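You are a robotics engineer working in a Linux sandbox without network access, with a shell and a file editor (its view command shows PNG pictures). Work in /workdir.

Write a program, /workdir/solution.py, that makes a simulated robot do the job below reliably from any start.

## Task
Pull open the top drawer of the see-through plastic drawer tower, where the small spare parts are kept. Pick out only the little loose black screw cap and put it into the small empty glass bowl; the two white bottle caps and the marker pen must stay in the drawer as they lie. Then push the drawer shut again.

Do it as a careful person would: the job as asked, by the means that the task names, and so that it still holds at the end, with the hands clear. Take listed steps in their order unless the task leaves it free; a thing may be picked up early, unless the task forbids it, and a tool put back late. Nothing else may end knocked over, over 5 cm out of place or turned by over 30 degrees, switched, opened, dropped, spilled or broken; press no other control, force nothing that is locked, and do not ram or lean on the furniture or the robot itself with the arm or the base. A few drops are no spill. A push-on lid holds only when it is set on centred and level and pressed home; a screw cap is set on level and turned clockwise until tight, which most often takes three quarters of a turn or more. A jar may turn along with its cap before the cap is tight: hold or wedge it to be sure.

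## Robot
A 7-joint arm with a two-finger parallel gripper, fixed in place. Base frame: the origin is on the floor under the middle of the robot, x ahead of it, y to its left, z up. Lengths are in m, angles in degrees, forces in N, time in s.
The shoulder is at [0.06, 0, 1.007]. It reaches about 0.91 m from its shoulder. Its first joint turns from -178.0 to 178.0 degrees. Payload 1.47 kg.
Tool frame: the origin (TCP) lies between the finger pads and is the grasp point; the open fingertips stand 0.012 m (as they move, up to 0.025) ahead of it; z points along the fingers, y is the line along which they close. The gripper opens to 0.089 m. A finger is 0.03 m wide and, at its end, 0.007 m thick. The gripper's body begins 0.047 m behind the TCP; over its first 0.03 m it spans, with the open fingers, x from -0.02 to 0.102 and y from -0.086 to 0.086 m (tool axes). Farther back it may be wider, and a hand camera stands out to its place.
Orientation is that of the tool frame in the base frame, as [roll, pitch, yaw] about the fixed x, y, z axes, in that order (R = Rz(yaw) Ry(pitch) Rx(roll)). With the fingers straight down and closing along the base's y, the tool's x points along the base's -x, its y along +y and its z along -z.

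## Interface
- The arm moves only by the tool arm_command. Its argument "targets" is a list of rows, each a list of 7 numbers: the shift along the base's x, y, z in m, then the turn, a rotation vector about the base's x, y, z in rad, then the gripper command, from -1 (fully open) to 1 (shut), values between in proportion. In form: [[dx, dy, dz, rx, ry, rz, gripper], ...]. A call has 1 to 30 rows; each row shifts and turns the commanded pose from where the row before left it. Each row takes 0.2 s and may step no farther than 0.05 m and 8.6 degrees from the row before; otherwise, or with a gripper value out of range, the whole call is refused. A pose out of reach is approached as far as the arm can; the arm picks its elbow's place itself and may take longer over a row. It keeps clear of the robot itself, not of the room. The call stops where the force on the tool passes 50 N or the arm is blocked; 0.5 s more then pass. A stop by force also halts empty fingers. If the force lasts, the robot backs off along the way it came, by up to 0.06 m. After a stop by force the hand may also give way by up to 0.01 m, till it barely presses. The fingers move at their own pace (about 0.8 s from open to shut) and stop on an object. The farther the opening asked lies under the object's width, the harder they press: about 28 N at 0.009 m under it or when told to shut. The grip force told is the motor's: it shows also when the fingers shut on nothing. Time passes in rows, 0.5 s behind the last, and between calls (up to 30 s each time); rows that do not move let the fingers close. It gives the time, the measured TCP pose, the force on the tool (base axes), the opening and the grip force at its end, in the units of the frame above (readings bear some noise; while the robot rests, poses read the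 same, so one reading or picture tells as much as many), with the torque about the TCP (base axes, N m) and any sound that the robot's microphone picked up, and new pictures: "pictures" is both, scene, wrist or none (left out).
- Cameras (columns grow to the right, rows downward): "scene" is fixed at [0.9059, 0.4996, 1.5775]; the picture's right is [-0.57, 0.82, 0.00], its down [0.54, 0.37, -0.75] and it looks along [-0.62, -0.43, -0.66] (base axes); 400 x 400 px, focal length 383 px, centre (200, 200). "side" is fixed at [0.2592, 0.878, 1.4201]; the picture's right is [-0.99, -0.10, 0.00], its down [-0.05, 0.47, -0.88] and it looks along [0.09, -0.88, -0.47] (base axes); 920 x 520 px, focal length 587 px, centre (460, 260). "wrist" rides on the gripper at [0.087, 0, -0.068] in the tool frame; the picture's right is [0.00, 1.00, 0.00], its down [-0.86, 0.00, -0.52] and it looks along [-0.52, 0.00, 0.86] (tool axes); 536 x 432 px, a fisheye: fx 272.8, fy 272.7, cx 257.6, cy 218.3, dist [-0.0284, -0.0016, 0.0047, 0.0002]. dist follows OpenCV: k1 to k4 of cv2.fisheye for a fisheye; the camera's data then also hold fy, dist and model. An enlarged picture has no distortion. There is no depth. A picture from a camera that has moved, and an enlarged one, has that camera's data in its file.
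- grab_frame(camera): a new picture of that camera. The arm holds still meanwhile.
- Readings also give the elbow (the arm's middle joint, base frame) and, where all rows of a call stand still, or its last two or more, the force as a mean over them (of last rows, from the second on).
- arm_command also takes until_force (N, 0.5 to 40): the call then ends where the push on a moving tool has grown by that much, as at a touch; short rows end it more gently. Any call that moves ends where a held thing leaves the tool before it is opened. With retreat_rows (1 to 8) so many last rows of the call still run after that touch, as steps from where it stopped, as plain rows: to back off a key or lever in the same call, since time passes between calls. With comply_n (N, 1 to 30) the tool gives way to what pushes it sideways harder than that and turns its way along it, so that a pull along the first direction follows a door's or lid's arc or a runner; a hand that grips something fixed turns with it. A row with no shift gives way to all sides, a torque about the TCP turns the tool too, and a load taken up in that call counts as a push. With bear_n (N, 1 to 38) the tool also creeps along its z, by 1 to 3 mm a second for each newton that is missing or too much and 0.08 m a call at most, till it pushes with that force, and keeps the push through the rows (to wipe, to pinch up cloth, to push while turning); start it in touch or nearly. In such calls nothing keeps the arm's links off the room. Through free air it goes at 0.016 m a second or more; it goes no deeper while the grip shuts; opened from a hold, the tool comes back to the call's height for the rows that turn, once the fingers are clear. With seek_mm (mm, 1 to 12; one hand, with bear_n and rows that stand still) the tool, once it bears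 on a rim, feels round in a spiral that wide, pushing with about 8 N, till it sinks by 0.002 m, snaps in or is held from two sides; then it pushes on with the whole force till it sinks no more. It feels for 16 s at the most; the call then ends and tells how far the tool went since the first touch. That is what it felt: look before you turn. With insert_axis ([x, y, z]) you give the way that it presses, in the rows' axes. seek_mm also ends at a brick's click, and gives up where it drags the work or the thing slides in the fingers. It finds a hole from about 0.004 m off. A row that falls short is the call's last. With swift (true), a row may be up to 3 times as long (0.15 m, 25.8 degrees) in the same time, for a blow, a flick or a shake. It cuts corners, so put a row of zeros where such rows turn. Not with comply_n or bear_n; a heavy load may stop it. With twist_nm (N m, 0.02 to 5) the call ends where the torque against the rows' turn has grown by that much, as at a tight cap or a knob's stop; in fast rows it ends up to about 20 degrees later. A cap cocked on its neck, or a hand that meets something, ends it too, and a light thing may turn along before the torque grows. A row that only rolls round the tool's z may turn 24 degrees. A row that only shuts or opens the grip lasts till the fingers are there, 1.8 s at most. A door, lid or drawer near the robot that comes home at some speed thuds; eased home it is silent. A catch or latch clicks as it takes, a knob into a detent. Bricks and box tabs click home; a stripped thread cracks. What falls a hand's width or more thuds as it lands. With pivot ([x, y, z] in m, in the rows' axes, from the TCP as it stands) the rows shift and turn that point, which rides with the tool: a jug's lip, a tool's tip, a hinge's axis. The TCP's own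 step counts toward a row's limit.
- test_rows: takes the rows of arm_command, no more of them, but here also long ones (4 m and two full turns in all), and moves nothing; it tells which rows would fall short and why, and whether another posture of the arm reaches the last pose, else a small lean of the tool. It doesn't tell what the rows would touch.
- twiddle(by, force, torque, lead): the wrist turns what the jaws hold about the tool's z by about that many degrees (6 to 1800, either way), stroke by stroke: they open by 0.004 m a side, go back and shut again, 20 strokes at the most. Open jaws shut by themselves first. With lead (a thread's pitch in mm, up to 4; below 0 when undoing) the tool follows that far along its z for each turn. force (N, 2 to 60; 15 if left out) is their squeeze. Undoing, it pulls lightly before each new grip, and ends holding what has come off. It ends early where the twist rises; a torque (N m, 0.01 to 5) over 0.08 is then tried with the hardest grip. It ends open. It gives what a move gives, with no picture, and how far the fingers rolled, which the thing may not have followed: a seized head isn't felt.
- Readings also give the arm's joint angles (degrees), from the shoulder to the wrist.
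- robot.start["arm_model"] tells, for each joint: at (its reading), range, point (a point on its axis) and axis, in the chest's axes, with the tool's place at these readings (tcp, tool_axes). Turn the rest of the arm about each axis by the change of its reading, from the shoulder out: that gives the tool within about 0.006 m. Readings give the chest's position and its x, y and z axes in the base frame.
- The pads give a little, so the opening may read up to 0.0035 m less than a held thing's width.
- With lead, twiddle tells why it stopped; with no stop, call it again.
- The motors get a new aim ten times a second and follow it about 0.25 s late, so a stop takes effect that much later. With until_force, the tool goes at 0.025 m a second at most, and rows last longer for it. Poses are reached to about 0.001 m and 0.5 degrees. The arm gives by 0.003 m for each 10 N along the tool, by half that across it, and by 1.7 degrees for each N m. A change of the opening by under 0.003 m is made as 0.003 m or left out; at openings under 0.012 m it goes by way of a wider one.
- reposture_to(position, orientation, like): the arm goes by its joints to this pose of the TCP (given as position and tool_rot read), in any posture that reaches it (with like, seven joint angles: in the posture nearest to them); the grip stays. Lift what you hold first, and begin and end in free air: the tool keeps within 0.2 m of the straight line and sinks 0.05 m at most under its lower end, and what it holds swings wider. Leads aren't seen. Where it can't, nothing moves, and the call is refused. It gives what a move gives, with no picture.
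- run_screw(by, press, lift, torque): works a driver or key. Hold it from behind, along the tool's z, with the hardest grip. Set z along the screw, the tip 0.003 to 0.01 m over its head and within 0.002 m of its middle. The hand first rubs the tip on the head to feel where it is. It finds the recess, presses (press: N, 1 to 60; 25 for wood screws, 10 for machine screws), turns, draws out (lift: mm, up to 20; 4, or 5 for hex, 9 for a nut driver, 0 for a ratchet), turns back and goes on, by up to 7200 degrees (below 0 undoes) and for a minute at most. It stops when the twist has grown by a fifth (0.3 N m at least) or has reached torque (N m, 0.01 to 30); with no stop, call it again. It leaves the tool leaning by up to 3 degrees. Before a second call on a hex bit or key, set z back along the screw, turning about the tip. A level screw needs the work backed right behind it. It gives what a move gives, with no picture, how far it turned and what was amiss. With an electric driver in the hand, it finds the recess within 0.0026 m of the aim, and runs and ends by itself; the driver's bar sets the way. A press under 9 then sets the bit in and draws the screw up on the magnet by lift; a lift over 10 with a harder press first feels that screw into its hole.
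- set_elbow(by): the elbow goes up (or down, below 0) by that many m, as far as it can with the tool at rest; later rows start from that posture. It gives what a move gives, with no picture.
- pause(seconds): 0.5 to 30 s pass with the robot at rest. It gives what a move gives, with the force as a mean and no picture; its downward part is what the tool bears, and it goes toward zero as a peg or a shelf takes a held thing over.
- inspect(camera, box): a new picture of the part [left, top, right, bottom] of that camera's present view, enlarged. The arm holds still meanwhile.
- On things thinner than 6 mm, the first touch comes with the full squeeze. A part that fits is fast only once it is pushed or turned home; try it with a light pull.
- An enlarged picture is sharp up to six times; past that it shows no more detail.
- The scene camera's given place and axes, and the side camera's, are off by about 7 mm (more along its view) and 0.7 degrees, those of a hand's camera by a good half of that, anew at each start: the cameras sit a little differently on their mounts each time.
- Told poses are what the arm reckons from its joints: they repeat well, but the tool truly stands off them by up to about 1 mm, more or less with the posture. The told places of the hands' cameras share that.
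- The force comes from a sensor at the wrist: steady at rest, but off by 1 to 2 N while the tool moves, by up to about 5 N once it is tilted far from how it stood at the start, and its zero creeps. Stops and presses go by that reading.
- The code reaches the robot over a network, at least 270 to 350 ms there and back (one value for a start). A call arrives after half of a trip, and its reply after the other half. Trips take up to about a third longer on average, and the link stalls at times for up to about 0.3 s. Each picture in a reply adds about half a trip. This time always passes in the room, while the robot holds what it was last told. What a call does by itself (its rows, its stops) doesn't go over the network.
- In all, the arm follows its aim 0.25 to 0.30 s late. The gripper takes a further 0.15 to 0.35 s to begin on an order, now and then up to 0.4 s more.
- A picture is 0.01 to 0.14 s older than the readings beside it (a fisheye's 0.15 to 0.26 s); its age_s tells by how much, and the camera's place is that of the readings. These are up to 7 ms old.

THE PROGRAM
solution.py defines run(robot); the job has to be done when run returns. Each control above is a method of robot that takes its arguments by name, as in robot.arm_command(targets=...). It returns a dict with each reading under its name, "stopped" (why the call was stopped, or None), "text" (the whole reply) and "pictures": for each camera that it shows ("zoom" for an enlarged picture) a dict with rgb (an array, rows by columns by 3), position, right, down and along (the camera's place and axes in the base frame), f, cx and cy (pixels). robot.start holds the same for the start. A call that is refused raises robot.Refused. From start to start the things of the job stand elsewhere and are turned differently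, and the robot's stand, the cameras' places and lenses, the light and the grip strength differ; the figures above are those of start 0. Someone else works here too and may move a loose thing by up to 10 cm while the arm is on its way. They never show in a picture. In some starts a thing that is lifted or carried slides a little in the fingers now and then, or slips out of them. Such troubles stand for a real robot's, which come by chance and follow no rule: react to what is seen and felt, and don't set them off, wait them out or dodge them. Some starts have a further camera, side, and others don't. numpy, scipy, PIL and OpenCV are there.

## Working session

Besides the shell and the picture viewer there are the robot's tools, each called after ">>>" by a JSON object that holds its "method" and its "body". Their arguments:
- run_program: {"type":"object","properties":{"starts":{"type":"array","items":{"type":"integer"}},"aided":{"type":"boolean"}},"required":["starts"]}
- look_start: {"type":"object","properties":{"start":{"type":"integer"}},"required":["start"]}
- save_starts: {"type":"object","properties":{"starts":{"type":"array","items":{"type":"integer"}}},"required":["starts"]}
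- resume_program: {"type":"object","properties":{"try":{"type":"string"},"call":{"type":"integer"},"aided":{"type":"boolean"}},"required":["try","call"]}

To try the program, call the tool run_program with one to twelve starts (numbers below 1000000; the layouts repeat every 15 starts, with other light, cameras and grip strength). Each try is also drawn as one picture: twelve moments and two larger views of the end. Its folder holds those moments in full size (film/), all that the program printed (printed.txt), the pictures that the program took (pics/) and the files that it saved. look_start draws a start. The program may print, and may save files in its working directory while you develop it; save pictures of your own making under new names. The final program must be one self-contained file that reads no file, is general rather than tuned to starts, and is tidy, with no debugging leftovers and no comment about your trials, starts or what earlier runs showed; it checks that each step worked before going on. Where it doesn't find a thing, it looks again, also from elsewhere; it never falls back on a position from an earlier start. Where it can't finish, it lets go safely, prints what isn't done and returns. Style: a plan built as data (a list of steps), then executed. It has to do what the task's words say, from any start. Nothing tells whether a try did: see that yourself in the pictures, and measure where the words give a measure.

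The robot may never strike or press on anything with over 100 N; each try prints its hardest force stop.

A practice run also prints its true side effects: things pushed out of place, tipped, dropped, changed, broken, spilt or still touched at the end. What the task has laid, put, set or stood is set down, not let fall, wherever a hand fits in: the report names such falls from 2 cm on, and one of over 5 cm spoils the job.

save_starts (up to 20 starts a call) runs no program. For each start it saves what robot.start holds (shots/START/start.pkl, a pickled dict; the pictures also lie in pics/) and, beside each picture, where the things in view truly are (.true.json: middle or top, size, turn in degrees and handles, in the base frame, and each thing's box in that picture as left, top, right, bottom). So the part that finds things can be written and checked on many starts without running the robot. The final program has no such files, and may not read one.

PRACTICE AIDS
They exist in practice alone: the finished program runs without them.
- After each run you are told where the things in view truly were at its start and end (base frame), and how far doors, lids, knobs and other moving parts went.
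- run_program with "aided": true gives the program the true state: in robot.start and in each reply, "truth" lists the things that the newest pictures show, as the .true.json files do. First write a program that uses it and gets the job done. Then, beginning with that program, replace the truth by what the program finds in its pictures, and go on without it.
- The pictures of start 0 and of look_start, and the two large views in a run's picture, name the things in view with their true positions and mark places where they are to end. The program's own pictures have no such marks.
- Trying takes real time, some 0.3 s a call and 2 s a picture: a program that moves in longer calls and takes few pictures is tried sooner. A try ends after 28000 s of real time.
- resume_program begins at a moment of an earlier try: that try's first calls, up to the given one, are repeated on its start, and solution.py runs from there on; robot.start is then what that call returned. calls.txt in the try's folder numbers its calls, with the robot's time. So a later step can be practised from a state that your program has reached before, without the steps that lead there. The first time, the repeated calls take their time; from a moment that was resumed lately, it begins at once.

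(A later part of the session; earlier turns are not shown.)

```bash
cd /workdir; cat src/a_head.py src/b_see.py
```

```text
"""Moves the little black screw cap from the top drawer of the plastic tower into the glass bowl.

The job is the list PLAN at the end of this file. Places on the tower are given in its own frame:
the origin is on the floor under its middle, x points out of its front and z points up.
"""
from collections import Counter, namedtuple
from itertools import chain, islice, product

import cv2
import numpy as np
from scipy import ndimage, optimize
from scipy.spatial.transform import Rotation

OUT, ACROSS, UP = np.eye(3)

# The things of the job (m).
HALF = 0.195                      # half the side of the tower's square top
TOP, TOP_THICK = 0.88, 0.01
TRAVEL = 0.304                    # of the top drawer
FLOOR, RIM = 0.665, 0.866         # heights of the top drawer's floor and of its walls
INNER_HALF, WALL_THICK = 0.176, 0.003
LIP_HEIGHT, LIP_SIZE, LIP_HALF = 0.849, 0.024, 0.09       # the drawer's handle
CAP_WIDTH, CAP_HEIGHT = 0.018, 0.0125
MARKER_CAP, MARKER_BARREL = 0.055, 0.08
BOWL_RADIUS, BOWL_RIM, BOWL_FLOOR = 0.076, 0.956, 0.884
AISLE = 0.58                      # the room in front of the tower that the arm allows itself

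# The hand (m).
FULL_OPENING = 0.089
TIP_AHEAD, FINGER_HALF, FINGER_THICK = 0.0245, 0.015, 0.007
WRIST_CAMERA = np.array([0.087, 0, -0.068])

Pose = namedtuple("Pose", "position axes")


class Trouble(Exception):
    """A step did not work."""


def check(condition, complaint):
    if not condition:
        raise Trouble(complaint)


def unit(vector):
    return vector / np.maximum(np.linalg.norm(vector, axis=-1, keepdims=True), 1e-12)


def turn(rotvec):
    return Rotation.from_rotvec(rotvec).as_matrix()


def heading(angle):
    return np.array([np.cos(angle), np.sin(angle), 0.0])


def bearing(vector):
    return np.arctan2(vector[1], vector[0])


def apart(one, other):
    """The level distance between two places."""
    return np.linalg.norm((one - other)[:2])


def tool_axes(fingers, camera_side):
    """The tool's axes with the fingers along one direction and the camera toward another."""
    z = unit(fingers)
    x = unit(camera_side - (camera_side @ z) * z)
    return np.column_stack([x, np.cross(z, x), z])


def down(camera_bearing):
    return tool_axes(-UP, heading(camera_bearing))


def shifted(pose, by):
    return Pose(pose.position + by, pose.axes)


class Tower:
    """The tower's frame within the base frame."""

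    def __init__(self, x, y, yaw):
        self.place = np.array([x, y, yaw])
        self.origin = np.array([x, y, 0.0])
        self.axes = turn(yaw * UP)
        self.out = self.axes[:, 0]

    def to_base(self, points):
        return self.origin + np.asarray(points) @ self.axes.T

    def to_local(self, points):
        return (np.asarray(points) - self.origin) @ self.axes

    def poses(self, places, axes):
        return [Pose(self.to_base(place), self.axes @ axes) for place in places]


# -------------------------------------------------------------------------------------------------
# Seeing
# -------------------------------------------------------------------------------------------------

# Corners of what a finger and the gripper's body may hide from the wrist camera, in the tool frame.
# For the finger, y counts from its pad.
FINGER_SHAPE = np.array([(x, y, z) for x in (-0.018, 0.018) for y, z in (
    (-0.006, 0.027), (0.011, 0.027), (-0.006, -0.07), (0.052, -0.07))])
BODY_SHAPE = np.array([(0.026, y, z) for y in (-0.048, 0.048) for z in (-0.046, -0.1)])
# Weights of red, green and blue that set pale grey off from what is darker or colder.
TONE = np.array([1.5, -0.5, 0], np.float32)

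Blob = namedtuple("Blob", "place length width direction whole")


class View:
    """A picture, as the logarithms of its colours, and the camera that took it."""

    def __init__(self, name, picture, tool, opening):
        self.name, self.lens = name, picture
        axes = np.column_stack([picture[axis] for axis in ("right", "down", "along")])
        self.camera = self.told = Pose(np.array(picture["position"], float), axes)
        self.image = np.log(cv2.GaussianBlur(picture["rgb"].astype(np.float32), (0, 0), 0.8) + 10)
        if name == "wrist":
            rows, columns = np.indices(self.image.shape[:2])
            radius = np.hypot(columns - picture["cx"], rows - picture["cy"])
            hidden = (radius > 1.07 * picture["f"]).astype(np.uint8)
            finger = FINGER_SHAPE + opening / 2 * ACROSS
            for shape in (finger, finger * (1, -1, 1), BODY_SHAPE):
                corners = self.pixels(tool.position + shape @ tool.axes.T).round().astype(np.int32)
                cv2.fillConvexPoly(hidden, cv2.convexHull(corners), 1)
            self.image[hidden > 0] = np.nan

    def remount(self, error):
        """Corrects the camera's place by a shift and a turn in its own axes."""
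        position, axes = self.told
        self.camera = Pose(position + axes @ error[:3], axes @ turn(error[3:]))

    def pixels(self, points):
        x, y, z = np.moveaxis((points - self.camera.position) @ self.camera.axes, -1, 0)
        lens = self.lens
        if lens.get("model") == "fisheye":
            radius = np.maximum(np.hypot(x, y), 1e-9)
            angle = np.minimum(np.arctan2(radius, z), 1.5)
            scale = angle * np.polyval([*lens["dist"][::-1], 1], angle ** 2) / radius
        else:
            scale = 1 / np.maximum(z, 1e-3)
        return np.stack([lens["cx"] + lens["f"] * x * scale,
                         lens["cy"] + lens.get("fy", lens["f"]) * y * scale], -1)

    def read(self, pixels):
        """The colours at a table of pixels; NaN where the picture shows nothing of the room."""
        return cv2.remap(self.image, pixels.astype(np.float32), None, cv2.INTER_LINEAR,
                         borderValue=(np.nan,) * 3)

    def colours(self, points):
        return self.read(self.pixels(points))


def plane(low, high, step, height):
    """A table of points over a level rectangle."""
    x, y = np.meshgrid(*(np.arange(a, b, step) for a, b in zip(low, high)), indexing="ij")
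    return np.stack([x, y, np.full_like(x, height)], -1)


def find_top(views):
    """The frame, but for quarter turns, in which a pale square like the tower's top shows best."""
    span = 25
    table = plane((-1.2, -1.2), (1.2, 1.2), HALF / span, TOP)
    radius = np.linalg.norm(table[..., :2], axis=-1)
    found = []
    for yaw in np.radians(np.arange(0, 90, 3)):
        points = table @ turn(yaw * UP).T
        score = np.zeros(radius.shape)
        for view in views:
            tone = view.colours(points) @ TONE
            for axis in (0, 1):
                rise = np.tanh((np.roll(tone, -1, axis) - np.roll(tone, 1, axis)) / 0.15)
                rise = ndimage.uniform_filter1d(np.nan_to_num(rise), 2 * span + 1, 1 - axis)
                for sign in (1, -1):
                    side = ndimage.maximum_filter1d(sign * rise, 3, axis)
                    score += np.roll(side, sign * span, axis)
        score[(radius < 0.35) | (radius > 1.0)] = 0
        found.append((score.max(), *points.reshape(-1, 3)[score.argmax(), :2], yaw))
    return Tower(*max(found)[1:])


def outline(eye):
    """The tower's edges as seen from a point, whichever face is its front. Each is a row of
    points, a direction along it and one toward its paler side."""
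    for quarter in range(4):
        normal, along = heading(quarter * np.pi / 2), heading((quarter + 1) * np.pi / 2)
        foot = HALF * normal + np.outer(np.linspace(-0.15, 0.15, 11), along)
        if eye @ normal < HALF:
            yield foot + TOP * UP, along, -normal
            continue
        yield foot + (TOP - TOP_THICK) * UP, along, UP
        yield foot[::2], along, UP
        for side in (along, -along):
            if eye @ side < HALF:
                yield HALF * (normal + side) + np.outer(np.linspace(0.05, 0.83, 14), UP), UP, -side


def match_edges(view, tower, reach):
    """Searches so many pixels across the tower's edges. Returns the points of them that are in
    view, their normals in the picture, and the pixels at which an edge shows (else NaN)."""
    offsets = np.arange(-reach - 1, reach + 1.1, 0.5)
    matches = []
    for points, along, pale in outline(tower.to_local(view.camera.position)):
        pixels, ahead, inside = (
            view.pixels(tower.to_base(points + 0.002 * by)) for by in (0, along, pale))
        tangent = unit(ahead - pixels)
        normal = tangent[:, ::-1] * (1, -1)
        normal *= np.sign(((inside - pixels) * normal).sum(1, keepdims=True))
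        strips = pixels[:, None] + offsets[:, None] * normal[:, None]
        tone = np.mean([view.read(strips + by * tangent[:, None]) for by in range(-4, 5, 2)], 0)
        rise = (tone[:, 4:] - tone[:, :-4]) @ TONE
        seen = np.isfinite(rise).all(1)
        points, pixels, normal, rise = points[seen], pixels[seen], normal[seen], rise[seen]
        peak = rise[:, 1:-1].argmax(1) + 1
        before, top, after = (rise[np.arange(len(rise)), peak + step] for step in (-1, 0, 1))
        bend = np.minimum(before - 2 * top + after, -1e-6)
        shift = offsets[peak + 2] + 0.25 * (before - after) / bend
        shift[(top < 0.03) | (top < np.maximum(before, after))] = np.nan
        matches.append((points, normal, pixels + shift[:, None] * normal))
    return [np.concatenate(part) for part in zip(*matches)]


def fit_tower(views, tower):
    """Fits the tower's place and each camera's mounting error to the edges in the views. Returns
    the tower, the wrist camera's error and the share of the edges that match."""
    names = sorted({view.name for view in views})
    spread = np.array([np.repeat((0.004, 0.006), 3) * (1 + (name != "wrist")) for name in names])

    def unpack(values):
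        return Tower(*values[:3]), dict(zip(names, values[3:].reshape(-1, 6) * spread))

    def misses(values):
        tower, errors = unpack(values)
        parts = []
        for view, (points, normals, pixels) in zip(views, matches):
            view.remount(errors[view.name])
            parts.append(((view.pixels(tower.to_base(points)) - pixels) * normals).sum(1))
        return np.concatenate(parts)

    def residuals(values):
        miss, scale = np.nan_to_num(misses(values)), reach / 5
        damped = np.sign(miss) * scale * np.sqrt(np.log1p((miss / scale) ** 2))
        return np.r_[0.7 * damped, values[3:]]

    values = np.r_[tower.place, np.zeros(spread.size)]
    for view in views:
        view.remount(np.zeros(6))
    for reach in (18, 9, 4, 3):
        matches = [match_edges(view, Tower(*values[:3]), reach) for view in views]
        values = optimize.least_squares(residuals, values, x_scale="jac", max_nfev=15).x
    matching = np.abs(misses(values)) < 1.2
    tower, errors = unpack(values)
    return tower, errors["wrist"], matching.sum() / max(len(matching), 80)


def front_likeness(view, tower):
    """Near 1 where the face taken for the front shows the front's slim posts, below 0 where it
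    shows the broad posts of a side."""
    heights = np.r_[np.linspace(0.5, 0.62, 8), np.linspace(0.72, 0.85, 8)]
    probes = [[(HALF, side * y, z) for y in (0.188, 0.167, 0.135)]
              for side in (1, -1) for z in heights]
    post, between, panel = (view.colours(tower.to_base(probes)) @ TONE).T
    slim = np.nan_to_num(np.tanh((post - 2 * between + panel) / 0.1)).mean()
    facing = unit(tower.to_local(view.camera.position) - (HALF, 0, 0.7))[0]
    return slim * np.clip(facing / 0.3, 0, 1)


def see_bowl(view, tower):
    """The bowl's place on the tower, by its dark rim; None where too little of a rim shows."""
    step, margin = 0.002, 44
    reach = HALF - 0.015 + margin * step
    table = plane((-reach, -reach), (reach, reach), step, BOWL_RIM)
    tone = view.colours(tower.to_base(table)) @ TONE
    middles = (slice(margin, -margin),) * 2
    darkness = []
    for angle in np.radians(np.arange(0, 360, 5)):
        inner, rim, outer = (
            ndimage.shift(tone, -heading(angle)[:2] * (BOWL_RADIUS + by) / step, order=1)[middles]
            for by in (-0.006, 0, 0.006))
        darkness.append(np.tanh(np.maximum(np.minimum(inner, outer) - rim, 0) / 0.08))
    score = ndimage.gaussian_filter(np.nan_to_num(darkness).mean(0), 0.7)
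    if score.max() < 0.28:
        return None
    return np.r_[table[middles].reshape(-1, 3)[score.argmax(), :2], BOWL_FLOOR]


def black_blobs(view, tower, ground, low, high):
    """The small black things that lie at a height within a rectangle. Their sizes are as from
    above, with what the slant of the view adds to a thing of the cap's height taken off."""
    table = plane(np.add(low, -0.03), np.add(high, 0.03), 0.001, ground + CAP_HEIGHT / 2)
    tone = view.colours(tower.to_base(table)).mean(-1)
    hidden = np.isnan(tone)
    if hidden.all():
        return []
    tone[hidden] = np.nanmedian(tone)
    darkness = cv2.morphologyEx(tone, cv2.MORPH_BLACKHAT, np.ones((41, 41), np.uint8))
    darkness = cv2.morphologyEx(
        darkness, cv2.MORPH_OPEN, cv2.getStructuringElement(cv2.MORPH_ELLIPSE, (7, 7)))
    labels, count = ndimage.label(darkness > 0.45)
    fringe = ndimage.binary_dilation(hidden, iterations=2)
    blobs = []
    for label in range(1, count + 1):
        cells = labels == label
        depth = darkness[cells].max()
        points = table[cells & (darkness > 0.6 * depth)]
        place = points.mean(0)
        if depth < 0.6 or (place[:2] < low).any() or (place[:2] > high).any():
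            continue
        sight = place - tower.to_local(view.camera.position)
        slant = CAP_HEIGHT * sight[:2] / sight[2]
        spread = np.cov(points[:, :2].T, bias=True) - np.outer(slant, slant) / 6
        variances, directions = np.linalg.eigh(spread)
        width, length = 4 * np.sqrt(np.maximum(variances, 0))
        blobs.append(Blob(np.r_[place[:2], ground], length, width, np.r_[directions[:, 1], 0],
                          not fringe[cells].any()))
    return blobs


def marker_line(view, tower, blobs):
    """Points along the marker pen, from its long black cap down its white barrel, or None."""
    for blob in blobs:
        if blob.whole and abs(blob.length - MARKER_CAP) < 0.013 and blob.width < 0.026:
            along = np.outer(MARKER_CAP / 2 + np.linspace(0, MARKER_BARREL, 12), blob.direction)
            ends = blob.place + np.array([along, -along])
            tones = view.colours(tower.to_base(ends + 0.01 * UP)).mean(-1)
            return np.vstack([blob.place, ends[np.nan_to_num(tones[:, 1:5]).mean(1).argmax()]])
    return None


def is_cap(blob, marker):
    """Whether a black blob is as small and round as the cap, and no part of the marker pen."""
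    if marker is not None and min(apart(blob.place, point) for point in marker) < 0.015:
        return False
    return blob.whole and 0.6 * CAP_WIDTH < blob.width and blob.length < 1.45 * CAP_WIDTH


def clutter(view, tower, cap, points):
    """For each row of points on the ground, how much it differs from the ground round the cap."""
    around = plane(cap[:2] - 0.04, cap[:2] + 0.04, 0.004, cap[2])
    ground = np.nanmedian(view.colours(tower.to_base(around)).mean(-1))
    difference = np.abs(view.colours(tower.to_base(points)).mean(-1) - ground)
    return np.clip(np.nan_to_num(difference) - 0.1, 0, 0.3).mean(1)
```

```bash
cd /workdir; cat src/c_move.py
```

```text
# -------------------------------------------------------------------------------------------------
# Moving the arm
# -------------------------------------------------------------------------------------------------

# Balls (x, y, z, radius) in the tool frame that cover the hand, its camera and the last link.
HAND_BALLS = np.array([
    (0.094, 0, -0.079, 0.026), (0.064, 0, -0.105, 0.014), (0.042, 0, -0.125, 0.014),
    (0, 0.024, -0.072, 0.029), (0, -0.024, -0.072, 0.029), (0, 0.018, -0.115, 0.04),
    (0, -0.018, -0.115, 0.04), (-0.046, 0, -0.1, 0.022), (-0.046, 0, -0.125, 0.022),
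    (0, 0, -0.165, 0.052), (0, 0, -0.21, 0.044), (0, 0, -0.255, 0.046)])
# Balls of one finger and its linkage; y counts from the finger's pad.
FINGER_BALLS = np.array([
    (0.008, 0.004, 0.012, 0.008), (-0.008, 0.004, 0.012, 0.008), (0, 0.006, -0.008, 0.016),
    (0, 0.014, -0.03, 0.018), (0, 0.034, -0.062, 0.017)])
# Balls of the forearm: back along it from the wrist, aside along the wrist's axis, radius.
FOREARM_BALLS = np.array([
    (0, 0.0, 0.05), (0, 0.06, 0.045), (0.06, 0.06, 0.045), (0.13, 0.035, 0.048), (0.2, 0, 0.05)])
# Balls of the elbow: aside along its axis, radius.
ELBOW_BALLS = np.array([(0, 0.065), (0.07, 0.065)])
# The robot's own stand: table, column and mast, as boxes in the base frame.
STAND = np.array([
    [(-0.15, -0.145, 0), (0.17, 0.215, 0.74)], [(0, -0.06, 0), (0.12, 0.06, 1.07)],
    [(-0.135, 0.135, 0), (-0.065, 0.205, 2)]])

Route = namedtuple("Route", "cost poses")


def box_distance(points, boxes):
    """Signed distance of each point from the nearest of the boxes (low corner, high corner)."""
    beyond = np.maximum(boxes[:, 0] - points[..., None, :], points[..., None, :] - boxes[:, 1])
    outside = np.linalg.norm(np.maximum(beyond, 0), axis=-1)
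    return (outside + np.minimum(beyond.max(-1), 0)).min(-1)


class Room:
    """What the arm has to keep off: its own stand, the tower with the drawer out by so much, the
    wall behind and the bowl. Unless the hand is to reach down onto the top, it keeps off all the
    space in which the bowl might stand."""

    def __init__(self, tower=None, slide=0.0, bowl=None, onto_top=False):
        self.tower, self.bowl = tower, bowl
        front, side = HALF + slide, INNER_HALF
        boxes = [[(-HALF, -HALF, 0), (HALF, HALF, FLOOR - 0.01)],
                 [(-HALF, -HALF, TOP - TOP_THICK), (HALF, HALF, TOP - 0.01 * onto_top)],
                 [(-HALF, side, 0), (HALF, HALF, TOP)], [(-HALF, -HALF, 0), (HALF, -side, TOP)],
                 [(0, side, FLOOR), (front, side + 0.01, RIM)],
                 [(0, -side - 0.01, FLOOR), (front, -side, RIM)],
                 [(0, -side, FLOOR - 0.015), (front, side, FLOOR - 0.01)],
                 [(front - 0.005, -side, FLOOR), (front, side, RIM)],
                 [(front, -LIP_HALF, LIP_HEIGHT - LIP_SIZE / 2),
                  (front + LIP_SIZE + WALL_THICK, LIP_HALF, LIP_HEIGHT + LIP_SIZE / 2)],
                 [(-1, -3, 0), (-HALF - 0.01, 3, 3)], [(HALF + AISLE, -3, 0), (3, 3, 3)]]
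        if not onto_top:
            reach = HALF + 0.01
            boxes.append([(-reach, -reach, TOP + 0.03), (reach, reach, BOWL_RIM)])
        self.boxes = np.array(boxes, float)

    def distance(self, points):
        nearest = box_distance(points, STAND)
        if self.tower is None:
            return nearest
        local = self.tower.to_local(points)
        nearest = np.minimum(nearest, box_distance(local, self.boxes))
        if self.bowl is not None:
            radius = np.linalg.norm(local[..., :2] - self.bowl[:2], axis=-1)
            above = local[..., 2] - BOWL_RIM
            glass = np.where(above > 0, np.hypot(radius - BOWL_RADIUS, above),
                             np.abs(np.hypot(radius, above) - BOWL_RADIUS))
            nearest = np.minimum(nearest, glass - 0.003)
        return nearest


class Kinematics:
    """The arm's model, worked for many postures at once."""

    def __init__(self, start):
        model = start["arm_model"]
        chest, axes = np.array(start["chest position"]), np.array(start["chest axes"])
        self.rest, self.limits = np.radians(model["at"]), np.radians(model["range"])
        self.points = chest + np.array(model["point"]) @ axes
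        self.directions = unit(np.array(model["axis"]) @ axes)
        self.tcp = chest + np.array(model["tcp"]) @ axes
        self.tool = Rotation.from_matrix((np.array(model["tool_axes"]) @ axes).T).as_matrix()
        self.shoulder = self.points[1]
        self.span = (np.linalg.norm(self.points[3] - self.shoulder)
                     + np.linalg.norm(self.points[5] - self.points[3]))

    def forward(self, joints):
        """The tool's pose, and a point and the direction of each joint's axis."""
        spin, shift = np.tile(np.eye(3), (len(joints), 1, 1)), np.zeros((len(joints), 3))
        points, directions = [], []
        for point, direction, angle in zip(self.points, self.directions, (joints - self.rest).T):
            points.append(spin @ point + shift)
            directions.append(spin @ direction)
            spin = spin @ turn(angle[:, None] * direction)
            shift = points[-1] - spin @ point
        tool = Pose(spin @ self.tcp + shift, spin @ self.tool)
        return tool, np.stack(points, 1), np.stack(directions, 1)

    def follow(self, joints, aim, locked=()):
        """The postures that reach nearby poses with the least motion of the free joints."""
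        for _ in range(2):
            tool, points, directions = self.forward(joints)
            lever = np.cross(directions, tool.position[:, None] - points)
            jacobian = np.concatenate([lever, 0.3 * directions], 2)
            jacobian[:, list(locked)] = 0
            twist = 0.5 * np.cross(tool.axes, aim.axes, axis=1).sum(2)
            error = np.concatenate([aim.position - tool.position, 0.3 * twist], 1)
            damped = jacobian.transpose(0, 2, 1) @ jacobian + 2e-5 * np.eye(6)
            step = (jacobian @ np.linalg.solve(damped, error[..., None]))[..., 0]
            joints = joints + np.clip(step, -0.3, 0.3)
        return joints

    def margins(self, joints, aim, room, opening):
        """How far the postures are from the room (m), the joint limits (rad) and the aim (m)."""
        tool, points, directions = self.forward(joints)
        finger = FINGER_BALLS + (0, opening / 2, 0, 0)
        hand = np.vstack([HAND_BALLS, finger, finger * (1, -1, 1, 1)])
        wrist = points[:, 5]
        centres = np.concatenate([
            tool.position[:, None] + hand[:, :3] @ tool.axes.transpose(0, 2, 1),
            wrist[:, None] - FOREARM_BALLS[:, :2] @ directions[:, 4:6],
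            points[:, 3:4] - ELBOW_BALLS[:, :1] @ directions[:, 3:4]], 1)
        radii = np.r_[hand[:, -1], FOREARM_BALLS[:, -1], ELBOW_BALLS[:, -1]]
        gap = (room.distance(centres) - radii).min(1)
        play = np.minimum(joints - self.limits[:, 0], self.limits[:, 1] - joints).min(1)
        stretch = np.linalg.norm(wrist - self.shoulder, axis=1) / self.span
        play = np.minimum(play, 2 * np.arccos(np.minimum(stretch, 1)) - 0.15)
        return gap, play, np.linalg.norm(aim.position - tool.position, axis=1)


class Leg:
    """The ways from many poses to as many others. The fingers swing along the shortest arc while
    the hand rolls about them, the long way round if asked. With a hub, the tool keeps to an arc
    round that point instead of a straight line."""

    def __init__(self, start, end, long_way=False, hub=None):
        self.start, self.end, self.hub = start, end, hub
        first, last = start.axes[..., 2], end.axes[..., 2]
        normal = np.cross(first, last)
        angle = np.arctan2(np.linalg.norm(normal, axis=-1), (first * last).sum(-1))
        self.swing = unit(normal) * angle[..., None]
        rest = np.swapaxes(turn(self.swing) @ start.axes, -1, -2) @ end.axes
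        roll = np.arctan2(rest[..., 1, 0], rest[..., 0, 0])
        self.roll = roll - 2 * np.pi * np.where(roll > 0, 1, -1) * long_way
        self.angle = np.max(np.hypot(angle, self.roll))
        marks = np.array([self.at(share).position for share in np.linspace(0, 1, 5)])
        self.length = 4 * np.linalg.norm(np.diff(marks, axis=0), axis=-1).max()

    def at(self, share):
        position = self.start.position + share * (self.end.position - self.start.position)
        if self.hub is not None:
            first, last = ((p.position - self.hub) @ (1, 1j, 0) for p in (self.start, self.end))
            flat = ((abs(first) + share * (abs(last) - abs(first)))
                    * np.exp(1j * (np.angle(first) + share * (np.angle(last) - np.angle(first)))))
            position = np.stack([self.hub[0] + flat.real, self.hub[1] + flat.imag,
                                 position[..., 2]], -1)
        roll = turn(share * self.roll[..., None] * UP)
        return Pose(position, turn(share * self.swing) @ self.start.axes @ roll)

    def poses(self, stride, eased=False):
        """Poses along the way, at most a stride and 8 degrees apart."""
        rows = max(self.length / stride, self.angle / 0.14, 1)
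        if not eased:
            return [self.at(share) for share in np.linspace(0, 1, int(np.ceil(rows)) + 1)[1:]]
        ramp = np.arange(1, int(np.ceil(rows)) + 4)
        pace = np.minimum(np.minimum(ramp, ramp[::-1]), 4)
        return [self.at(share) for share in np.cumsum(pace) / pace.sum()]


class Arm:
    """The robot's controls, in terms of poses."""

    def __init__(self, robot):
        self.robot, self.reading = robot, robot.start
        self.model = Kinematics(robot.start)
        self.opening = FULL_OPENING

    @property
    def pose(self):
        axes = Rotation.from_euler("xyz", self.reading["tool_rot"], degrees=True).as_matrix()
        return Pose(np.array(self.reading["position"], float), axes)

    @property
    def joints(self):
        return np.radians([self.reading["joint angles"]])

    @property
    def width(self):
        return self.reading["width"]

    def rows(self, poses):
        grip = 1 - 2 * self.opening / FULL_OPENING
        rows = []
        for last, pose in zip([self.pose] + poses, poses):
            twist = Rotation.from_matrix(pose.axes @ last.axes.T).as_rotvec()
            rows.append([*map(float, pose.position - last.position), *map(float, twist), grip])
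        return rows

    def send(self, poses, **options):
        """Drives through the poses. Returns why that was stopped, or None."""
        rows = self.rows(poses)
        for first in range(0, len(rows), 30):
            self.reading = self.robot.arm_command(targets=rows[first:first + 30], **options)
            if self.reading["stopped"]:
                break
        return self.reading["stopped"]

    def grip(self, opening):
        self.opening = opening
        self.send([self.pose])

    def run(self, poses):
        stopped = self.send(poses)
        miss = np.linalg.norm(self.pose.position - poses[-1].position)
        check(miss < 0.012, f"the arm ended {miss:.3f} m off its aim ({stopped})")

    def move(self, pose, stride=0.04, eased=False):
        self.run(Leg(self.pose, pose).poses(stride, eased))

    def shift(self, by, stride=0.04, eased=False):
        self.move(shifted(self.pose, by), stride, eased)

    def feel(self, aim, direction, force, beyond):
        """Creeps in a direction to a pose and so far beyond it, until the push has grown by the
        force. Returns how far beyond the pose the touch came; infinity if none did."""
        poses = Leg(self.pose, shifted(aim, beyond * direction)).poses(0.003)
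        stopped = self.send(poses, until_force=force)
        if stopped is None:
            return np.inf
        check("force" in stopped, stopped)
        return (self.pose.position - aim.position) @ direction

    def look(self):
        picture = self.robot.grab_frame(camera="wrist")["pictures"]["wrist"]
        return View("wrist", picture, self.pose, self.width)

    def untwist(self, room):
        """Takes a twist out of the upper arm, which frees the shoulder. The tool stays about
        where it is, but may roll."""
        joints = self.joints
        if abs(joints[0, 2]) < np.radians(25):
            return
        aim, points, _ = self.model.forward(joints)
        goal = joints.copy()
        goal[0, [0, 2]] = bearing(points[0, 5] - self.model.shoulder), 0
        for _ in range(8):
            goal = self.model.follow(goal, aim, locked=[2])
        goal[0, 6] = np.clip(goal[0, 6], *(0.85 * self.model.limits[6]))
        stages = int(np.ceil(np.abs(goal - joints).max() / np.radians(35)))
        way = np.linspace(joints[0], goal[0], 4 * stages + 1)[1:]
        gap, play, miss = self.model.margins(way, aim, room, self.opening)
        if gap.min() < 0.02 or play.min() < 0.04 or miss.max() > 0.15 or miss[-1] > 0.003:
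            return
        for posture in way[3::4]:
            (position,), (axes,) = self.model.forward(posture[None])[0]
            try:
                self.reading = self.robot.reposture_to(
                    position=position.tolist(), like=np.degrees(posture).tolist(),
                    orientation=Rotation.from_matrix(axes).as_euler("xyz", degrees=True).tolist())
            except self.robot.Refused:
                return

    def rate(self, routes, long_way, room, opening, least_gap):
        """The cost of each route by the arm's model; infinite where it can't be driven."""
        joints = self.joints.repeat(len(routes), 0)
        last = Pose(*(np.array([part] * len(routes)) for part in self.pose))
        least_gap = min(least_gap, self.model.margins(joints, last, room, opening)[0][0] - 0.002)
        cost = np.array([route.cost for route in routes], float)
        for index, poses in enumerate(zip(*(route.poses for route in routes))):
            pose = Pose(*(np.array(part) for part in zip(*poses)))
            leg = Leg(last, pose) if index else Leg(last, pose, long_way, self.model.shoulder)
            margins = []
            for aim in leg.poses(0.025):
                before, joints = joints, self.model.follow(joints, aim)
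                cost += 0.1 * np.linalg.norm(joints - before, axis=1)
                margins.append(self.model.margins(joints, aim, room, opening))
            gap, play, _ = np.min(margins, 0)
            miss = np.max(margins, 0)[2]
            cost += 4 * np.maximum(1 - gap / 0.025, 0) ** 2 + 3 * np.maximum(1 - play / 0.4, 0) ** 2
            cost[(gap < least_gap) | (play < 0.04) | (miss > 0.003)] = np.inf
            last = pose
        return cost

    def begin(self, routes, room, opening=None, least_gap=0.004):
        """Picks the best of the routes that is clear and in reach, with the fingers as they are or
        that far open. Drives to its first pose and returns its poses."""
        opening = self.opening if opening is None else opening
        self.untwist(room)
        costs = np.array([self.rate(routes, way, room, opening, least_gap) for way in (0, 1)])
        for flat in np.argsort(costs, axis=None)[:12]:
            long_way, index = np.unravel_index(flat, costs.shape)
            if np.isinf(costs[long_way, index]):
                break
            poses = routes[index].poses
            way = Leg(self.pose, poses[0], long_way, self.model.shoulder)
            test = self.robot.test_rows(targets=self.rows(way.poses(0.15)[1::3] + poses))
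            if "every row is in reach" in test["text"]:
                self.run(way.poses(0.04))
                return poses
        raise Trouble("the arm has no clear way there")
```

```bash
cd /workdir; cat src/d_job.py; cat dev/trace.py dev/build.sh
```

```text
# -------------------------------------------------------------------------------------------------
# The job
# -------------------------------------------------------------------------------------------------

FREE_HEIGHT = 1.01                # a height of the tool at which the hand is clear of everything
FIRST_PULL = 0.12                 # how far the drawer is drawn by its handle
HANDLE_OPENING, CAP_OPENING = 0.046, 0.04


class Job:
    """What is known of the things, and the ways of looking at them."""

    def __init__(self, robot):
        self.arm = arm = Arm(robot)
        self.views = [View(name, picture, arm.pose, arm.width)
                      for name, picture in robot.start["pictures"].items()]
        self.mount = np.zeros(6)
        self.tower = self.bowl = self.cap = self.marker = None
        self.slide = 0.0          # how far the drawer is out, at the most
        self.way_out = None       # while the hand is among things: a first shift, then a direction

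    @property
    def robot_side(self):
        """The side of the tower, 1 or -1 along its y, on which the robot stands."""
        return np.copysign(1, self.tower.to_local(self.arm.model.shoulder)[1])

    @property
    def holding_cap(self):
        return self.arm.opening == 0 and 0.75 * CAP_HEIGHT < self.arm.width < 1.1 * CAP_WIDTH

    @property
    def cap_in_bowl(self):
        return self.cap is not None and self.cap[2] == BOWL_FLOOR

    def room(self, onto_top=False):
        return Room(self.tower, self.slide, self.bowl, onto_top)

    def look(self):
        view = self.arm.look()
        view.remount(self.mount)
        return view

    def tour(self, stations):
        """Yields a view from each station that the arm can reach. A station is a list of routes."""
        self.arm.opening = FULL_OPENING
        for routes in stations:
            try:
                self.arm.begin(routes, self.room())
            except Trouble as trouble:
                print(f"Passing over a viewpoint: {trouble}.")
                continue
            yield self.look()

    def refit(self, view):
        """Adds a view of the shut tower to those that fix its place and the camera's mounting."""
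        self.views.append(view)
        self.tower, self.mount, share = fit_tower(self.views, self.tower)
        check(share > 0.6, "the tower's edges don't match the pictures")

    def withdraw(self):
        """Takes the hand up into free air."""
        if self.way_out is not None:
            ease, direction = self.way_out
            self.way_out = None
            self.arm.shift(ease)
            rise = max(FREE_HEIGHT - self.arm.pose.position[2], 0)
            self.arm.shift(rise * direction / direction[2], 0.03, eased=True)

    def spot_bowl(self, view):
        """Notes the bowl's place if it shows in the view. Tells whether it does."""
        bowl = see_bowl(view, self.tower)
        if bowl is not None:
            self.bowl = bowl
        return bowl is not None

    def spot_cap(self, view, on_top):
        """Notes the cap's place if it shows in the view, on the top or in the drawer. Tells
        whether it does."""
        if on_top:
            blobs = black_blobs(view, self.tower, TOP, (-HALF, -HALF), (HALF, HALF))
            places = [blob.place for blob in blobs if is_cap(blob, None)]
            for place in places:
                if apart(place, self.bowl) < 0.55 * BOWL_RADIUS:
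                    place[2] = BOWL_FLOOR
        else:
            blobs = black_blobs(view, self.tower, FLOOR, (self.slide - INNER_HALF, -INNER_HALF),
                                (self.slide + HALF, INNER_HALF))
            marker = marker_line(view, self.tower, blobs)
            self.marker = self.marker if marker is None else marker
            places = [blob.place for blob in blobs if is_cap(blob, self.marker)]
        if self.cap is not None:
            places = sorted(places, key=lambda place: apart(place, self.cap))[:1]
        if len(places) == 1:
            self.cap = places[0]
        return len(places) == 1


def round_stations(arm):
    """Viewpoints close round the robot, looking away from it."""
    shoulder = arm.model.shoulder
    first = bearing(arm.pose.position - shoulder)
    for way in first + np.radians([0, 45, -45, 90, -90, 135, -135]):
        place = shoulder + 0.33 * heading(way) + 0.23 * UP
        yield [Route(abs(aside), [Pose(place, down(way + np.pi + aside))])
               for aside in np.radians([-60, -40, 40, 60])]


def front_station(job):
    return [Route(3 * aside + 5 * (1.08 - z), job.tower.poses(
                [0.34 * heading(job.robot_side * aside) + z * UP], down(job.robot_side * aside)))
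            for aside in (0.2, 0.5, 0.8) for z in (1.08, 1.03)]


def slant_station(job):
    return [Route(5 * y, job.tower.poses(
                [(0.33, job.robot_side * y, 1.03)], down(-job.robot_side * 1.1)))
            for y in (-0.08, 0, 0.08, 0.16)]


def top_stations(job):
    """Viewpoints over the top: aimed at the bowl if its place is known, at the middle, and at
    each quarter."""
    spots = [(0, 0), (0.1, 0.1), (-0.1, 0.1), (-0.1, -0.1), (0.1, -0.1)]
    for spot in spots if job.bowl is None else [job.bowl[:2]] + spots:
        target = np.r_[spot, (TOP + BOWL_RIM) / 2]
        toward_robot = bearing(job.tower.to_local(job.arm.model.shoulder) - target)
        routes = []
        for slope, aside, roll in product(np.radians([70, 60, 50]), np.radians([-25, 0, 25]),
                                          np.radians(np.arange(-135, 181, 45))):
            back = np.cos(slope) * heading(toward_robot + aside) + np.sin(slope) * UP
            axes = tool_axes(-back, heading(toward_robot + roll)) @ turn(np.radians(15) * ACROSS)
            place = target + 0.36 * back - axes @ WRIST_CAMERA
            routes.append(Route(-3 * slope, job.tower.poses([place], axes)))
        yield routes


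def drawer_stations(job):
    """Viewpoints over the open drawer, looking down and in."""
    for x, y in ((0.33, 0), (0.3, 0.08), (0.3, -0.08), (0.42, 0), (0.28, 0)):
        yield [Route(abs(aside), job.tower.poses([(x, y, FREE_HEIGHT)], down(aside)))
               for aside in (-0.5, 0, 0.5)]


def leanings(tilts):
    """The hand's axes with the fingers down or tilted by those degrees, each with a cost."""
    leans = [0 * UP] + [np.radians(tilt) * heading(way)
                        for tilt in tilts for way in np.radians(np.arange(0, 360, 45))]
    for lean, side in product(leans, np.radians(np.arange(0, 360, 15))):
        axes = turn(lean) @ down(side)
        yield axes, 15 * lean @ lean + 40 * axes[2, 1] ** 2


def tips_on(place, axes, opening):
    """The tool's position at which the fingertips touch the ground round a place."""
    overhang = np.abs(axes[2, :2]) @ (FINGER_HALF, opening / 2 + FINGER_THICK)
    return place + overhang * UP - TIP_AHEAD * axes[:, 2]


def find_tower(job):
    """Finds the tower's square top, looking round the robot if it doesn't show at once."""
    job.tower = None
    more = job.tour(round_stations(job.arm))
    while True:
        tower, job.mount, share = fit_tower(job.views, find_top(job.views))
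        if share > 0.6:
            job.tower = tower
            return
        view = next(more, None)
        check(view is not None, "it shows in no picture")
        job.views.append(view)


def find_front(job):
    """Looks at the faces that are turned to the robot, the likeliest first, for the drawers."""
    faces = [Tower(*job.tower.place + (0, 0, quarter * np.pi / 2)) for quarter in range(4)]
    faces = [face for face in faces if face.to_local(job.arm.model.shoulder)[0] > 0]
    faces.sort(key=lambda face: -sum(front_likeness(view, face) for view in job.views))
    for job.tower in faces:
        for view in job.tour([front_station(job), slant_station(job)]):
            job.refit(view)
        if max(front_likeness(view, job.tower) for view in job.views[-2:]) > 0.55:
            return
    raise Trouble("no face looks like the front")


def find_bowl(job):
    for view in job.tour(top_stations(job)):
        job.refit(view)
        if job.spot_bowl(view):
            return
    raise Trouble("it doesn't show on the tower")


def draw_by_handle(job):
    """Pinches the handle from the front, with the hand level, and draws the drawer part way."""
    arm, out = job.arm, job.tower.out
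    routes = []
    for yaw, side in product(np.radians(np.arange(-35, 36, 7)), (1, -1)):
        x = HALF + TIP_AHEAD * np.cos(yaw) + FINGER_HALF * abs(np.sin(yaw))
        y = TIP_AHEAD * np.sin(yaw)
        places = [(x + FIRST_PULL + 0.04, y, FREE_HEIGHT), (x + FIRST_PULL + 0.04, y, LIP_HEIGHT),
                  (x + 0.04, y, LIP_HEIGHT)]
        routes.append(Route(yaw ** 2, job.tower.poses(
            places, tool_axes(-heading(yaw), side * ACROSS))))
    arm.opening = HANDLE_OPENING
    _, outer, inner = arm.begin(routes, Room(job.tower, 0.0, job.bowl))
    front = shifted(inner, -0.04 * out)
    job.way_out = 0.04 * out, UP
    arm.move(outer)
    arm.move(shifted(front, (job.slide + 0.014) * out), 0.025, eased=True)
    depth = arm.feel(front, -out, 3, 0.012)
    check(depth < 0.012, "the fingers found no drawer front")
    if job.slide == 0:
        job.tower = Tower(*job.tower.place - depth * out)
        front = arm.pose
    arm.shift(0.002 * out)
    job.slide = FIRST_PULL
    try:
        arm.grip(0.0)
        check(abs(arm.width - LIP_SIZE) < 0.005, "the fingers missed the handle")
        arm.move(shifted(front, (FIRST_PULL + 0.002) * out), 0.02, eased=True)
        check(abs(arm.width - LIP_SIZE) < 0.005, "the handle slipped from the fingers")
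    finally:
        arm.grip(HANDLE_OPENING)
    job.withdraw()


def hook_front(job):
    """Dips the shut fingers behind the drawer's front and feels for it."""
    arm, out = job.arm, job.tower.out
    routes = []
    for side, y in product(np.radians(np.arange(0, 360, 30)), (-0.06, 0, 0.06)):
        axes = down(side)
        x = HALF - WALL_THICK - np.abs(axes[0, :2]) @ (FINGER_HALF, FINGER_THICK) - 0.014
        places = [(x + job.slide, y, FREE_HEIGHT), (x + job.slide, y, RIM),
                  (x + TRAVEL + 0.014, y, RIM), (x + TRAVEL, y, FREE_HEIGHT)]
        routes.append(Route(5 * abs(y) + abs(np.sin(2 * side)), job.tower.poses(places, axes)))
    arm.opening = 0.0
    behind = arm.begin(routes, Room(job.tower, 0.0, job.bowl))[1]
    job.way_out = -0.01 * out, UP
    arm.move(shifted(behind, 0.04 * UP))
    check(arm.feel(behind, -UP, 5, 0) == np.inf, "the fingers came down on something")
    depth = arm.feel(shifted(behind, 0.014 * out), out, 2, 0.012)
    check(abs(depth) < 0.012, "the fingers found no drawer front")


def press_home(arm, end, direction, short):
    """Eases the drawer toward the end of its travel and feels for the stop there, which may come
    so much short. Returns how far beyond the expected end it came."""
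    arm.move(shifted(end, -0.015 * direction), 0.02, eased=True)
    for _ in range(3):
        depth = arm.feel(end, direction, 6, 0.02)
        if depth > -short:
            break
    return depth


def pull_fully_open(job):
    """Pulls the drawer on to its stop with the fingers hooked behind its front."""
    arm, out = job.arm, job.tower.out
    end = shifted(arm.pose, (TRAVEL - job.slide) * out)
    try:
        press_home(arm, end, out, 0.005)
    finally:
        job.slide = TRAVEL + (arm.pose.position - end.position) @ out
    check(job.slide > TRAVEL - 0.02, "the drawer sticks")
    job.withdraw()


def find_cap(job):
    """Looks for the cap in the drawer and, should it have been dropped, on the top. Returns the
    view in which it shows."""
    areas = [(drawer_stations, False)] if job.slide > 0 else []
    if job.cap is not None:
        areas.append((top_stations, True))
    for count in (1, None):
        for stations, on_top in areas:
            for view in job.tour(islice(stations(job), count)):
                if (not on_top or job.spot_bowl(view)) and job.spot_cap(view, on_top):
                    return view
    raise Trouble("the cap shows nowhere")


def hover_over_cap(job, view):
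    """Brings the fingers to just over the cap, clear of what lies round it in the view. Returns the
    pose that grasps it."""
    routes, prints = [], []
    pads = np.array([(x, side * (CAP_OPENING / 2 + y), 0)
                     for x, y, side in product((-0.018, -0.009, 0, 0.009, 0.018),
                                               (0, 0.007, 0.014), (1, -1))])
    for axes, cost in leanings([10, 20, 30]):
        grasp, back = tips_on(job.cap, axes, CAP_OPENING), -axes[:, 2]
        places = [grasp + (FREE_HEIGHT - grasp[2]) / back[2] * back, grasp + 0.05 * back, grasp]
        routes.append(Route(cost, job.tower.poses(places, axes)))
        prints.append(job.cap + pads @ axes.T * (1, 1, 0) + 0.008 * UP)
    crowding = clutter(view, job.tower, job.cap, np.array(prints))
    routes = [Route(cost + 60 * crowd, poses) for (cost, poses), crowd in zip(routes, crowding)]
    job.arm.opening = CAP_OPENING
    _, hover, grasp = job.arm.begin(routes, job.room(onto_top=job.cap[2] > FLOOR), least_gap=0.002)
    job.way_out = 0 * UP, -grasp.axes[:, 2]
    job.arm.move(hover, eased=True)
    return grasp


def pick_cap(job):
    arm = job.arm
    if job.holding_cap:
        return
    view = find_cap(job)
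    if job.cap_in_bowl:
        return
    planned = job.cap
    grasp = hover_over_cap(job, view)
    check(job.spot_cap(job.look(), job.cap[2] > FLOOR) and apart(job.cap, planned) < 0.012,
          "the cap is no longer there")
    correction = job.tower.axes @ (job.cap - planned)
    arm.shift(correction - 0.025 * job.way_out[1])
    depth = arm.feel(shifted(grasp, correction), grasp.axes[:, 2], 3, 0.008)
    check(depth > -0.005, "the fingers came down on something")
    arm.shift(0.002 * UP)
    arm.grip(0.0)
    if not job.holding_cap:
        arm.grip(CAP_OPENING)
        raise Trouble("the fingers missed the cap")
    job.withdraw()
    check(job.holding_cap, "the cap slipped from the fingers")


def hover_over(job, place, room):
    """Carries the cap to over a place. Returns the pose that sets it down there."""
    routes = []
    for axes, cost in leanings([10, 20, 27, 33]):
        low = tips_on(place, axes, CAP_WIDTH)
        places = [np.r_[low[:2], FREE_HEIGHT], low + 0.008 * UP]
        routes.append(Route(cost, job.tower.poses(places, axes)))
    low = job.arm.begin(routes, room, opening=CAP_WIDTH + 0.008, least_gap=0.0)[1]
    check(job.holding_cap, "the cap slipped from the fingers")
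    return shifted(low, -0.008 * UP)


def set_down(job, low):
    """Lowers the cap until it or the fingers touch, lets go and rises."""
    arm = job.arm
    job.way_out = 0 * UP, UP
    arm.move(Pose(np.r_[low.position[:2], min(FREE_HEIGHT, low.position[2] + 0.09)], low.axes))
    depth = arm.feel(low, -UP, 2, 0.008)
    check(job.holding_cap, "the cap slipped from the fingers")
    check(depth > -0.015, "the hand came down on something")
    arm.shift(0.003 * UP)
    arm.grip(arm.width + 0.009)
    job.withdraw()


def place_cap(job):
    """Sets the cap down on the bowl's floor, where the bowl stands at that moment."""
    if job.cap_in_bowl:
        return
    for _ in range(3):
        planned = job.bowl
        low = hover_over(job, planned, job.room(onto_top=True))
        if not job.spot_bowl(job.look()):
            for routes in top_stations(job):
                job.arm.begin(routes, job.room())
                if job.spot_bowl(job.look()):
                    break
        elif apart(job.bowl, planned) < 0.012:
            set_down(job, shifted(low, job.tower.axes @ (job.bowl - planned)))
            job.cap = np.r_[job.bowl[:2], TOP]
            return
    raise Trouble("the bowl doesn't stay where it is seen")


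def see_cap_in_bowl(job):
    job.arm.grip(FULL_OPENING)
    for view in chain([job.look()], job.tour(islice(top_stations(job), 3))):
        if job.spot_bowl(view) and job.spot_cap(view, on_top=True):
            check(job.cap_in_bowl, "the cap lies beside the bowl")
            return
    job.cap = np.r_[job.bowl[:2], TOP]
    raise Trouble("the cap doesn't show in the bowl")


def shut_drawer(job):
    """Pushes the drawer home by its handle, with the shut fingers slanting down."""
    arm, out = job.arm, job.tower.out
    corners = np.array(list(product(
        (-FINGER_HALF, FINGER_HALF), (-FINGER_THICK, FINGER_THICK), (TIP_AHEAD,))))
    routes = []
    for tilt, yaw, roll in product(*map(np.radians, ([35, 50], [-30, 0, 30], [-90, 0, 90]))):
        axes = tool_axes(-np.sin(tilt) * heading(yaw) - np.cos(tilt) * UP, -UP) @ turn(roll * UP)
        tips = corners @ axes.T
        tip = tips[tips[:, 0] < tips[:, 0].min() + 0.002].mean(0)
        x, y, z = (HALF + LIP_SIZE + WALL_THICK, 0, LIP_HEIGHT) - tip
        places = [(x + job.slide + 0.02, y, FREE_HEIGHT), (x + job.slide + 0.02, y, z),
                  (x + 0.02, y, z), (x + 0.05, y, FREE_HEIGHT)]
        routes.append(Route(abs(yaw), job.tower.poses(places, axes)))
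    arm.opening = 0.0
    _, outer, inner, _ = arm.begin(routes, Room(job.tower, 0.0, job.bowl))
    home = shifted(inner, -0.02 * out)
    job.way_out = 0.05 * out, UP
    arm.move(outer, 0.03, eased=True)
    arm.feel(shifted(outer, -0.02 * out), -out, 2, 0.005)
    depth = press_home(arm, home, -out, 0.001)
    check(depth < 0.012, "the fingers slipped off the handle")
    job.slide = max(-depth, 0.0)
    check(job.slide < 0.003, "the drawer stops short")
    job.slide = 0.0
    job.withdraw()


def stand_clear(job):
    """Leaves the hand high up and makes sure that the cap still lies in the bowl."""
    for view in job.tour(islice(top_stations(job), 3)):
        if job.spot_bowl(view) and job.spot_cap(view, on_top=True):
            check(job.cap_in_bowl, "the cap lies beside the bowl")
            return
    raise Trouble("the cap doesn't show in the bowl")


# Each step: what it is to do, the action, the action from which to go on after a failure, and how
# often it may fail.
Step = namedtuple("Step", "task action resume failures")
PLAN = [
    Step("find the drawer tower", find_tower, find_tower, 0),
    Step("find the tower's front", find_front, find_tower, 1),
    Step("find the glass bowl", find_bowl, find_bowl, 1),
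    Step("draw the top drawer out by its handle", draw_by_handle, draw_by_handle, 3),
    Step("hook the fingers behind the drawer's front", hook_front, draw_by_handle, 2),
    Step("pull the drawer fully open", pull_fully_open, hook_front, 1),
    Step("pick up the black cap", pick_cap, pick_cap, 6),
    Step("set the cap down in the bowl", place_cap, pick_cap, 5),
    Step("see that the cap lies in the bowl", see_cap_in_bowl, pick_cap, 2),
    Step("push the drawer shut", shut_drawer, shut_drawer, 2),
    Step("stand clear with the cap in the bowl", stand_clear, pick_cap, 1),
]


def give_up(job, steps, errors):
    """Puts the cap back where it was picked up, lifts the hand and tells what isn't done."""
    try:
        if job.holding_cap:
            set_down(job, hover_over(job, job.cap, job.room(onto_top=job.cap[2] > FLOOR)))
    except errors as trouble:
        print(f"Could not put the cap back: {trouble}.")
    print("Not done: " + "; ".join(step.task for step in steps) + ".")


def run(robot):
    job, errors = Job(robot), (Trouble, robot.Refused)
    actions = [step.action for step in PLAN]
    index, failed = 0, Counter()
    while index < len(PLAN):
        step = PLAN[index]
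        try:
            step.action(job)
            index += 1
        except errors as trouble:
            print(f"Could not {step.task}: {trouble}.")
            failed[step] += 1
            try:
                job.withdraw()
            except errors as blocked:
                print(f"Could not draw the hand back: {blocked}.")
            if failed[step] > step.failures:
                give_up(job, PLAN[index:], errors)
                return
            index = actions.index(step.resume)
    print("Done: the cap lies in the bowl and the drawer is shut.")


import pickle as _pk
def _out(*a):
    with open("log.txt", "a") as f:
        print(*a, file=f)
np.set_printoptions(precision=4, suppress=True, linewidth=200)
_saved = []
def _wrap(cls, name, show):
    old = getattr(cls, name)
    def new(self, *a, **k):
        try:
            r = old(self, *a, **k)
        except Exception as e:
            _out("   !", name, repr(e)); raise
        show(self, r, a, k); return r
    setattr(cls, name, new)
def _s(self, r, a, k):
    x = self.reading
    _out(f"    t={x['time_s']} rows={len(a[0])} {k or ''} p={x['position']} F={x['ft_force']} w={x['width']} q={x['joint angles']} {x['stopped'] or ''} {x.get('sound', '')}")
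_wrap(Arm, "send", _s)
_wrap(Arm, "untwist", lambda s, r, a, k: _out("    untwist", s.reading["time_s"], s.reading["joint angles"]))
_wrap(Arm, "feel", lambda s, r, a, k: _out("  FEEL", a[2], round(float(r) * 1000, 1)))
_wrap(Arm, "begin", lambda s, r, a, k: _out("  BEGIN", len(a[0]), "fingers", r[0].axes[:, 2], "camera", r[0].axes[:, 0]))
def _l(s, r, a, k):
    _saved.append(dict(picture=r.lens, tool=tuple(s.arm.pose), width=s.arm.width, mount=s.mount, tower=None if s.tower is None else s.tower.place, slide=s.slide, step=_now[0]))
    _pk.dump(_saved, open("views.pkl", "wb"))
_wrap(Job, "look", _l)
_wrap(Job, "refit", lambda s, r, a, k: _out("  REFIT", s.tower.place, s.mount * 1000, "front", round(front_likeness(a[0], s.tower), 2)))
_wrap(Job, "spot_bowl", lambda s, r, a, k: _out("  BOWL", r, s.bowl, None if s.bowl is None else s.tower.to_base(s.bowl)))
_wrap(Job, "spot_cap", lambda s, r, a, k: _out("  CAP", r, s.cap, None if s.cap is None else s.tower.to_base(s.cap), "marker", None if s.marker is None else s.marker[[0, -1], :2].ravel()))
_now = [None]
_map = {}
def _step(action):
    def new(job):
        _now[0] = action.__name__
        _out(action.__name__)
        try:
            return action(job)
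        except Exception as e:
            _out("TROUBLE", repr(e)); raise
    return _map.setdefault(action, new)
PLAN = [Step(s.task, _step(s.action), _step(s.resume), s.failures) for s in PLAN]
cd /workdir; cat src/a_head.py src/b_see.py src/c_move.py src/d_job.py "$@" > solution.py; python -m py_compile solution.py; wc -l solution.py
```

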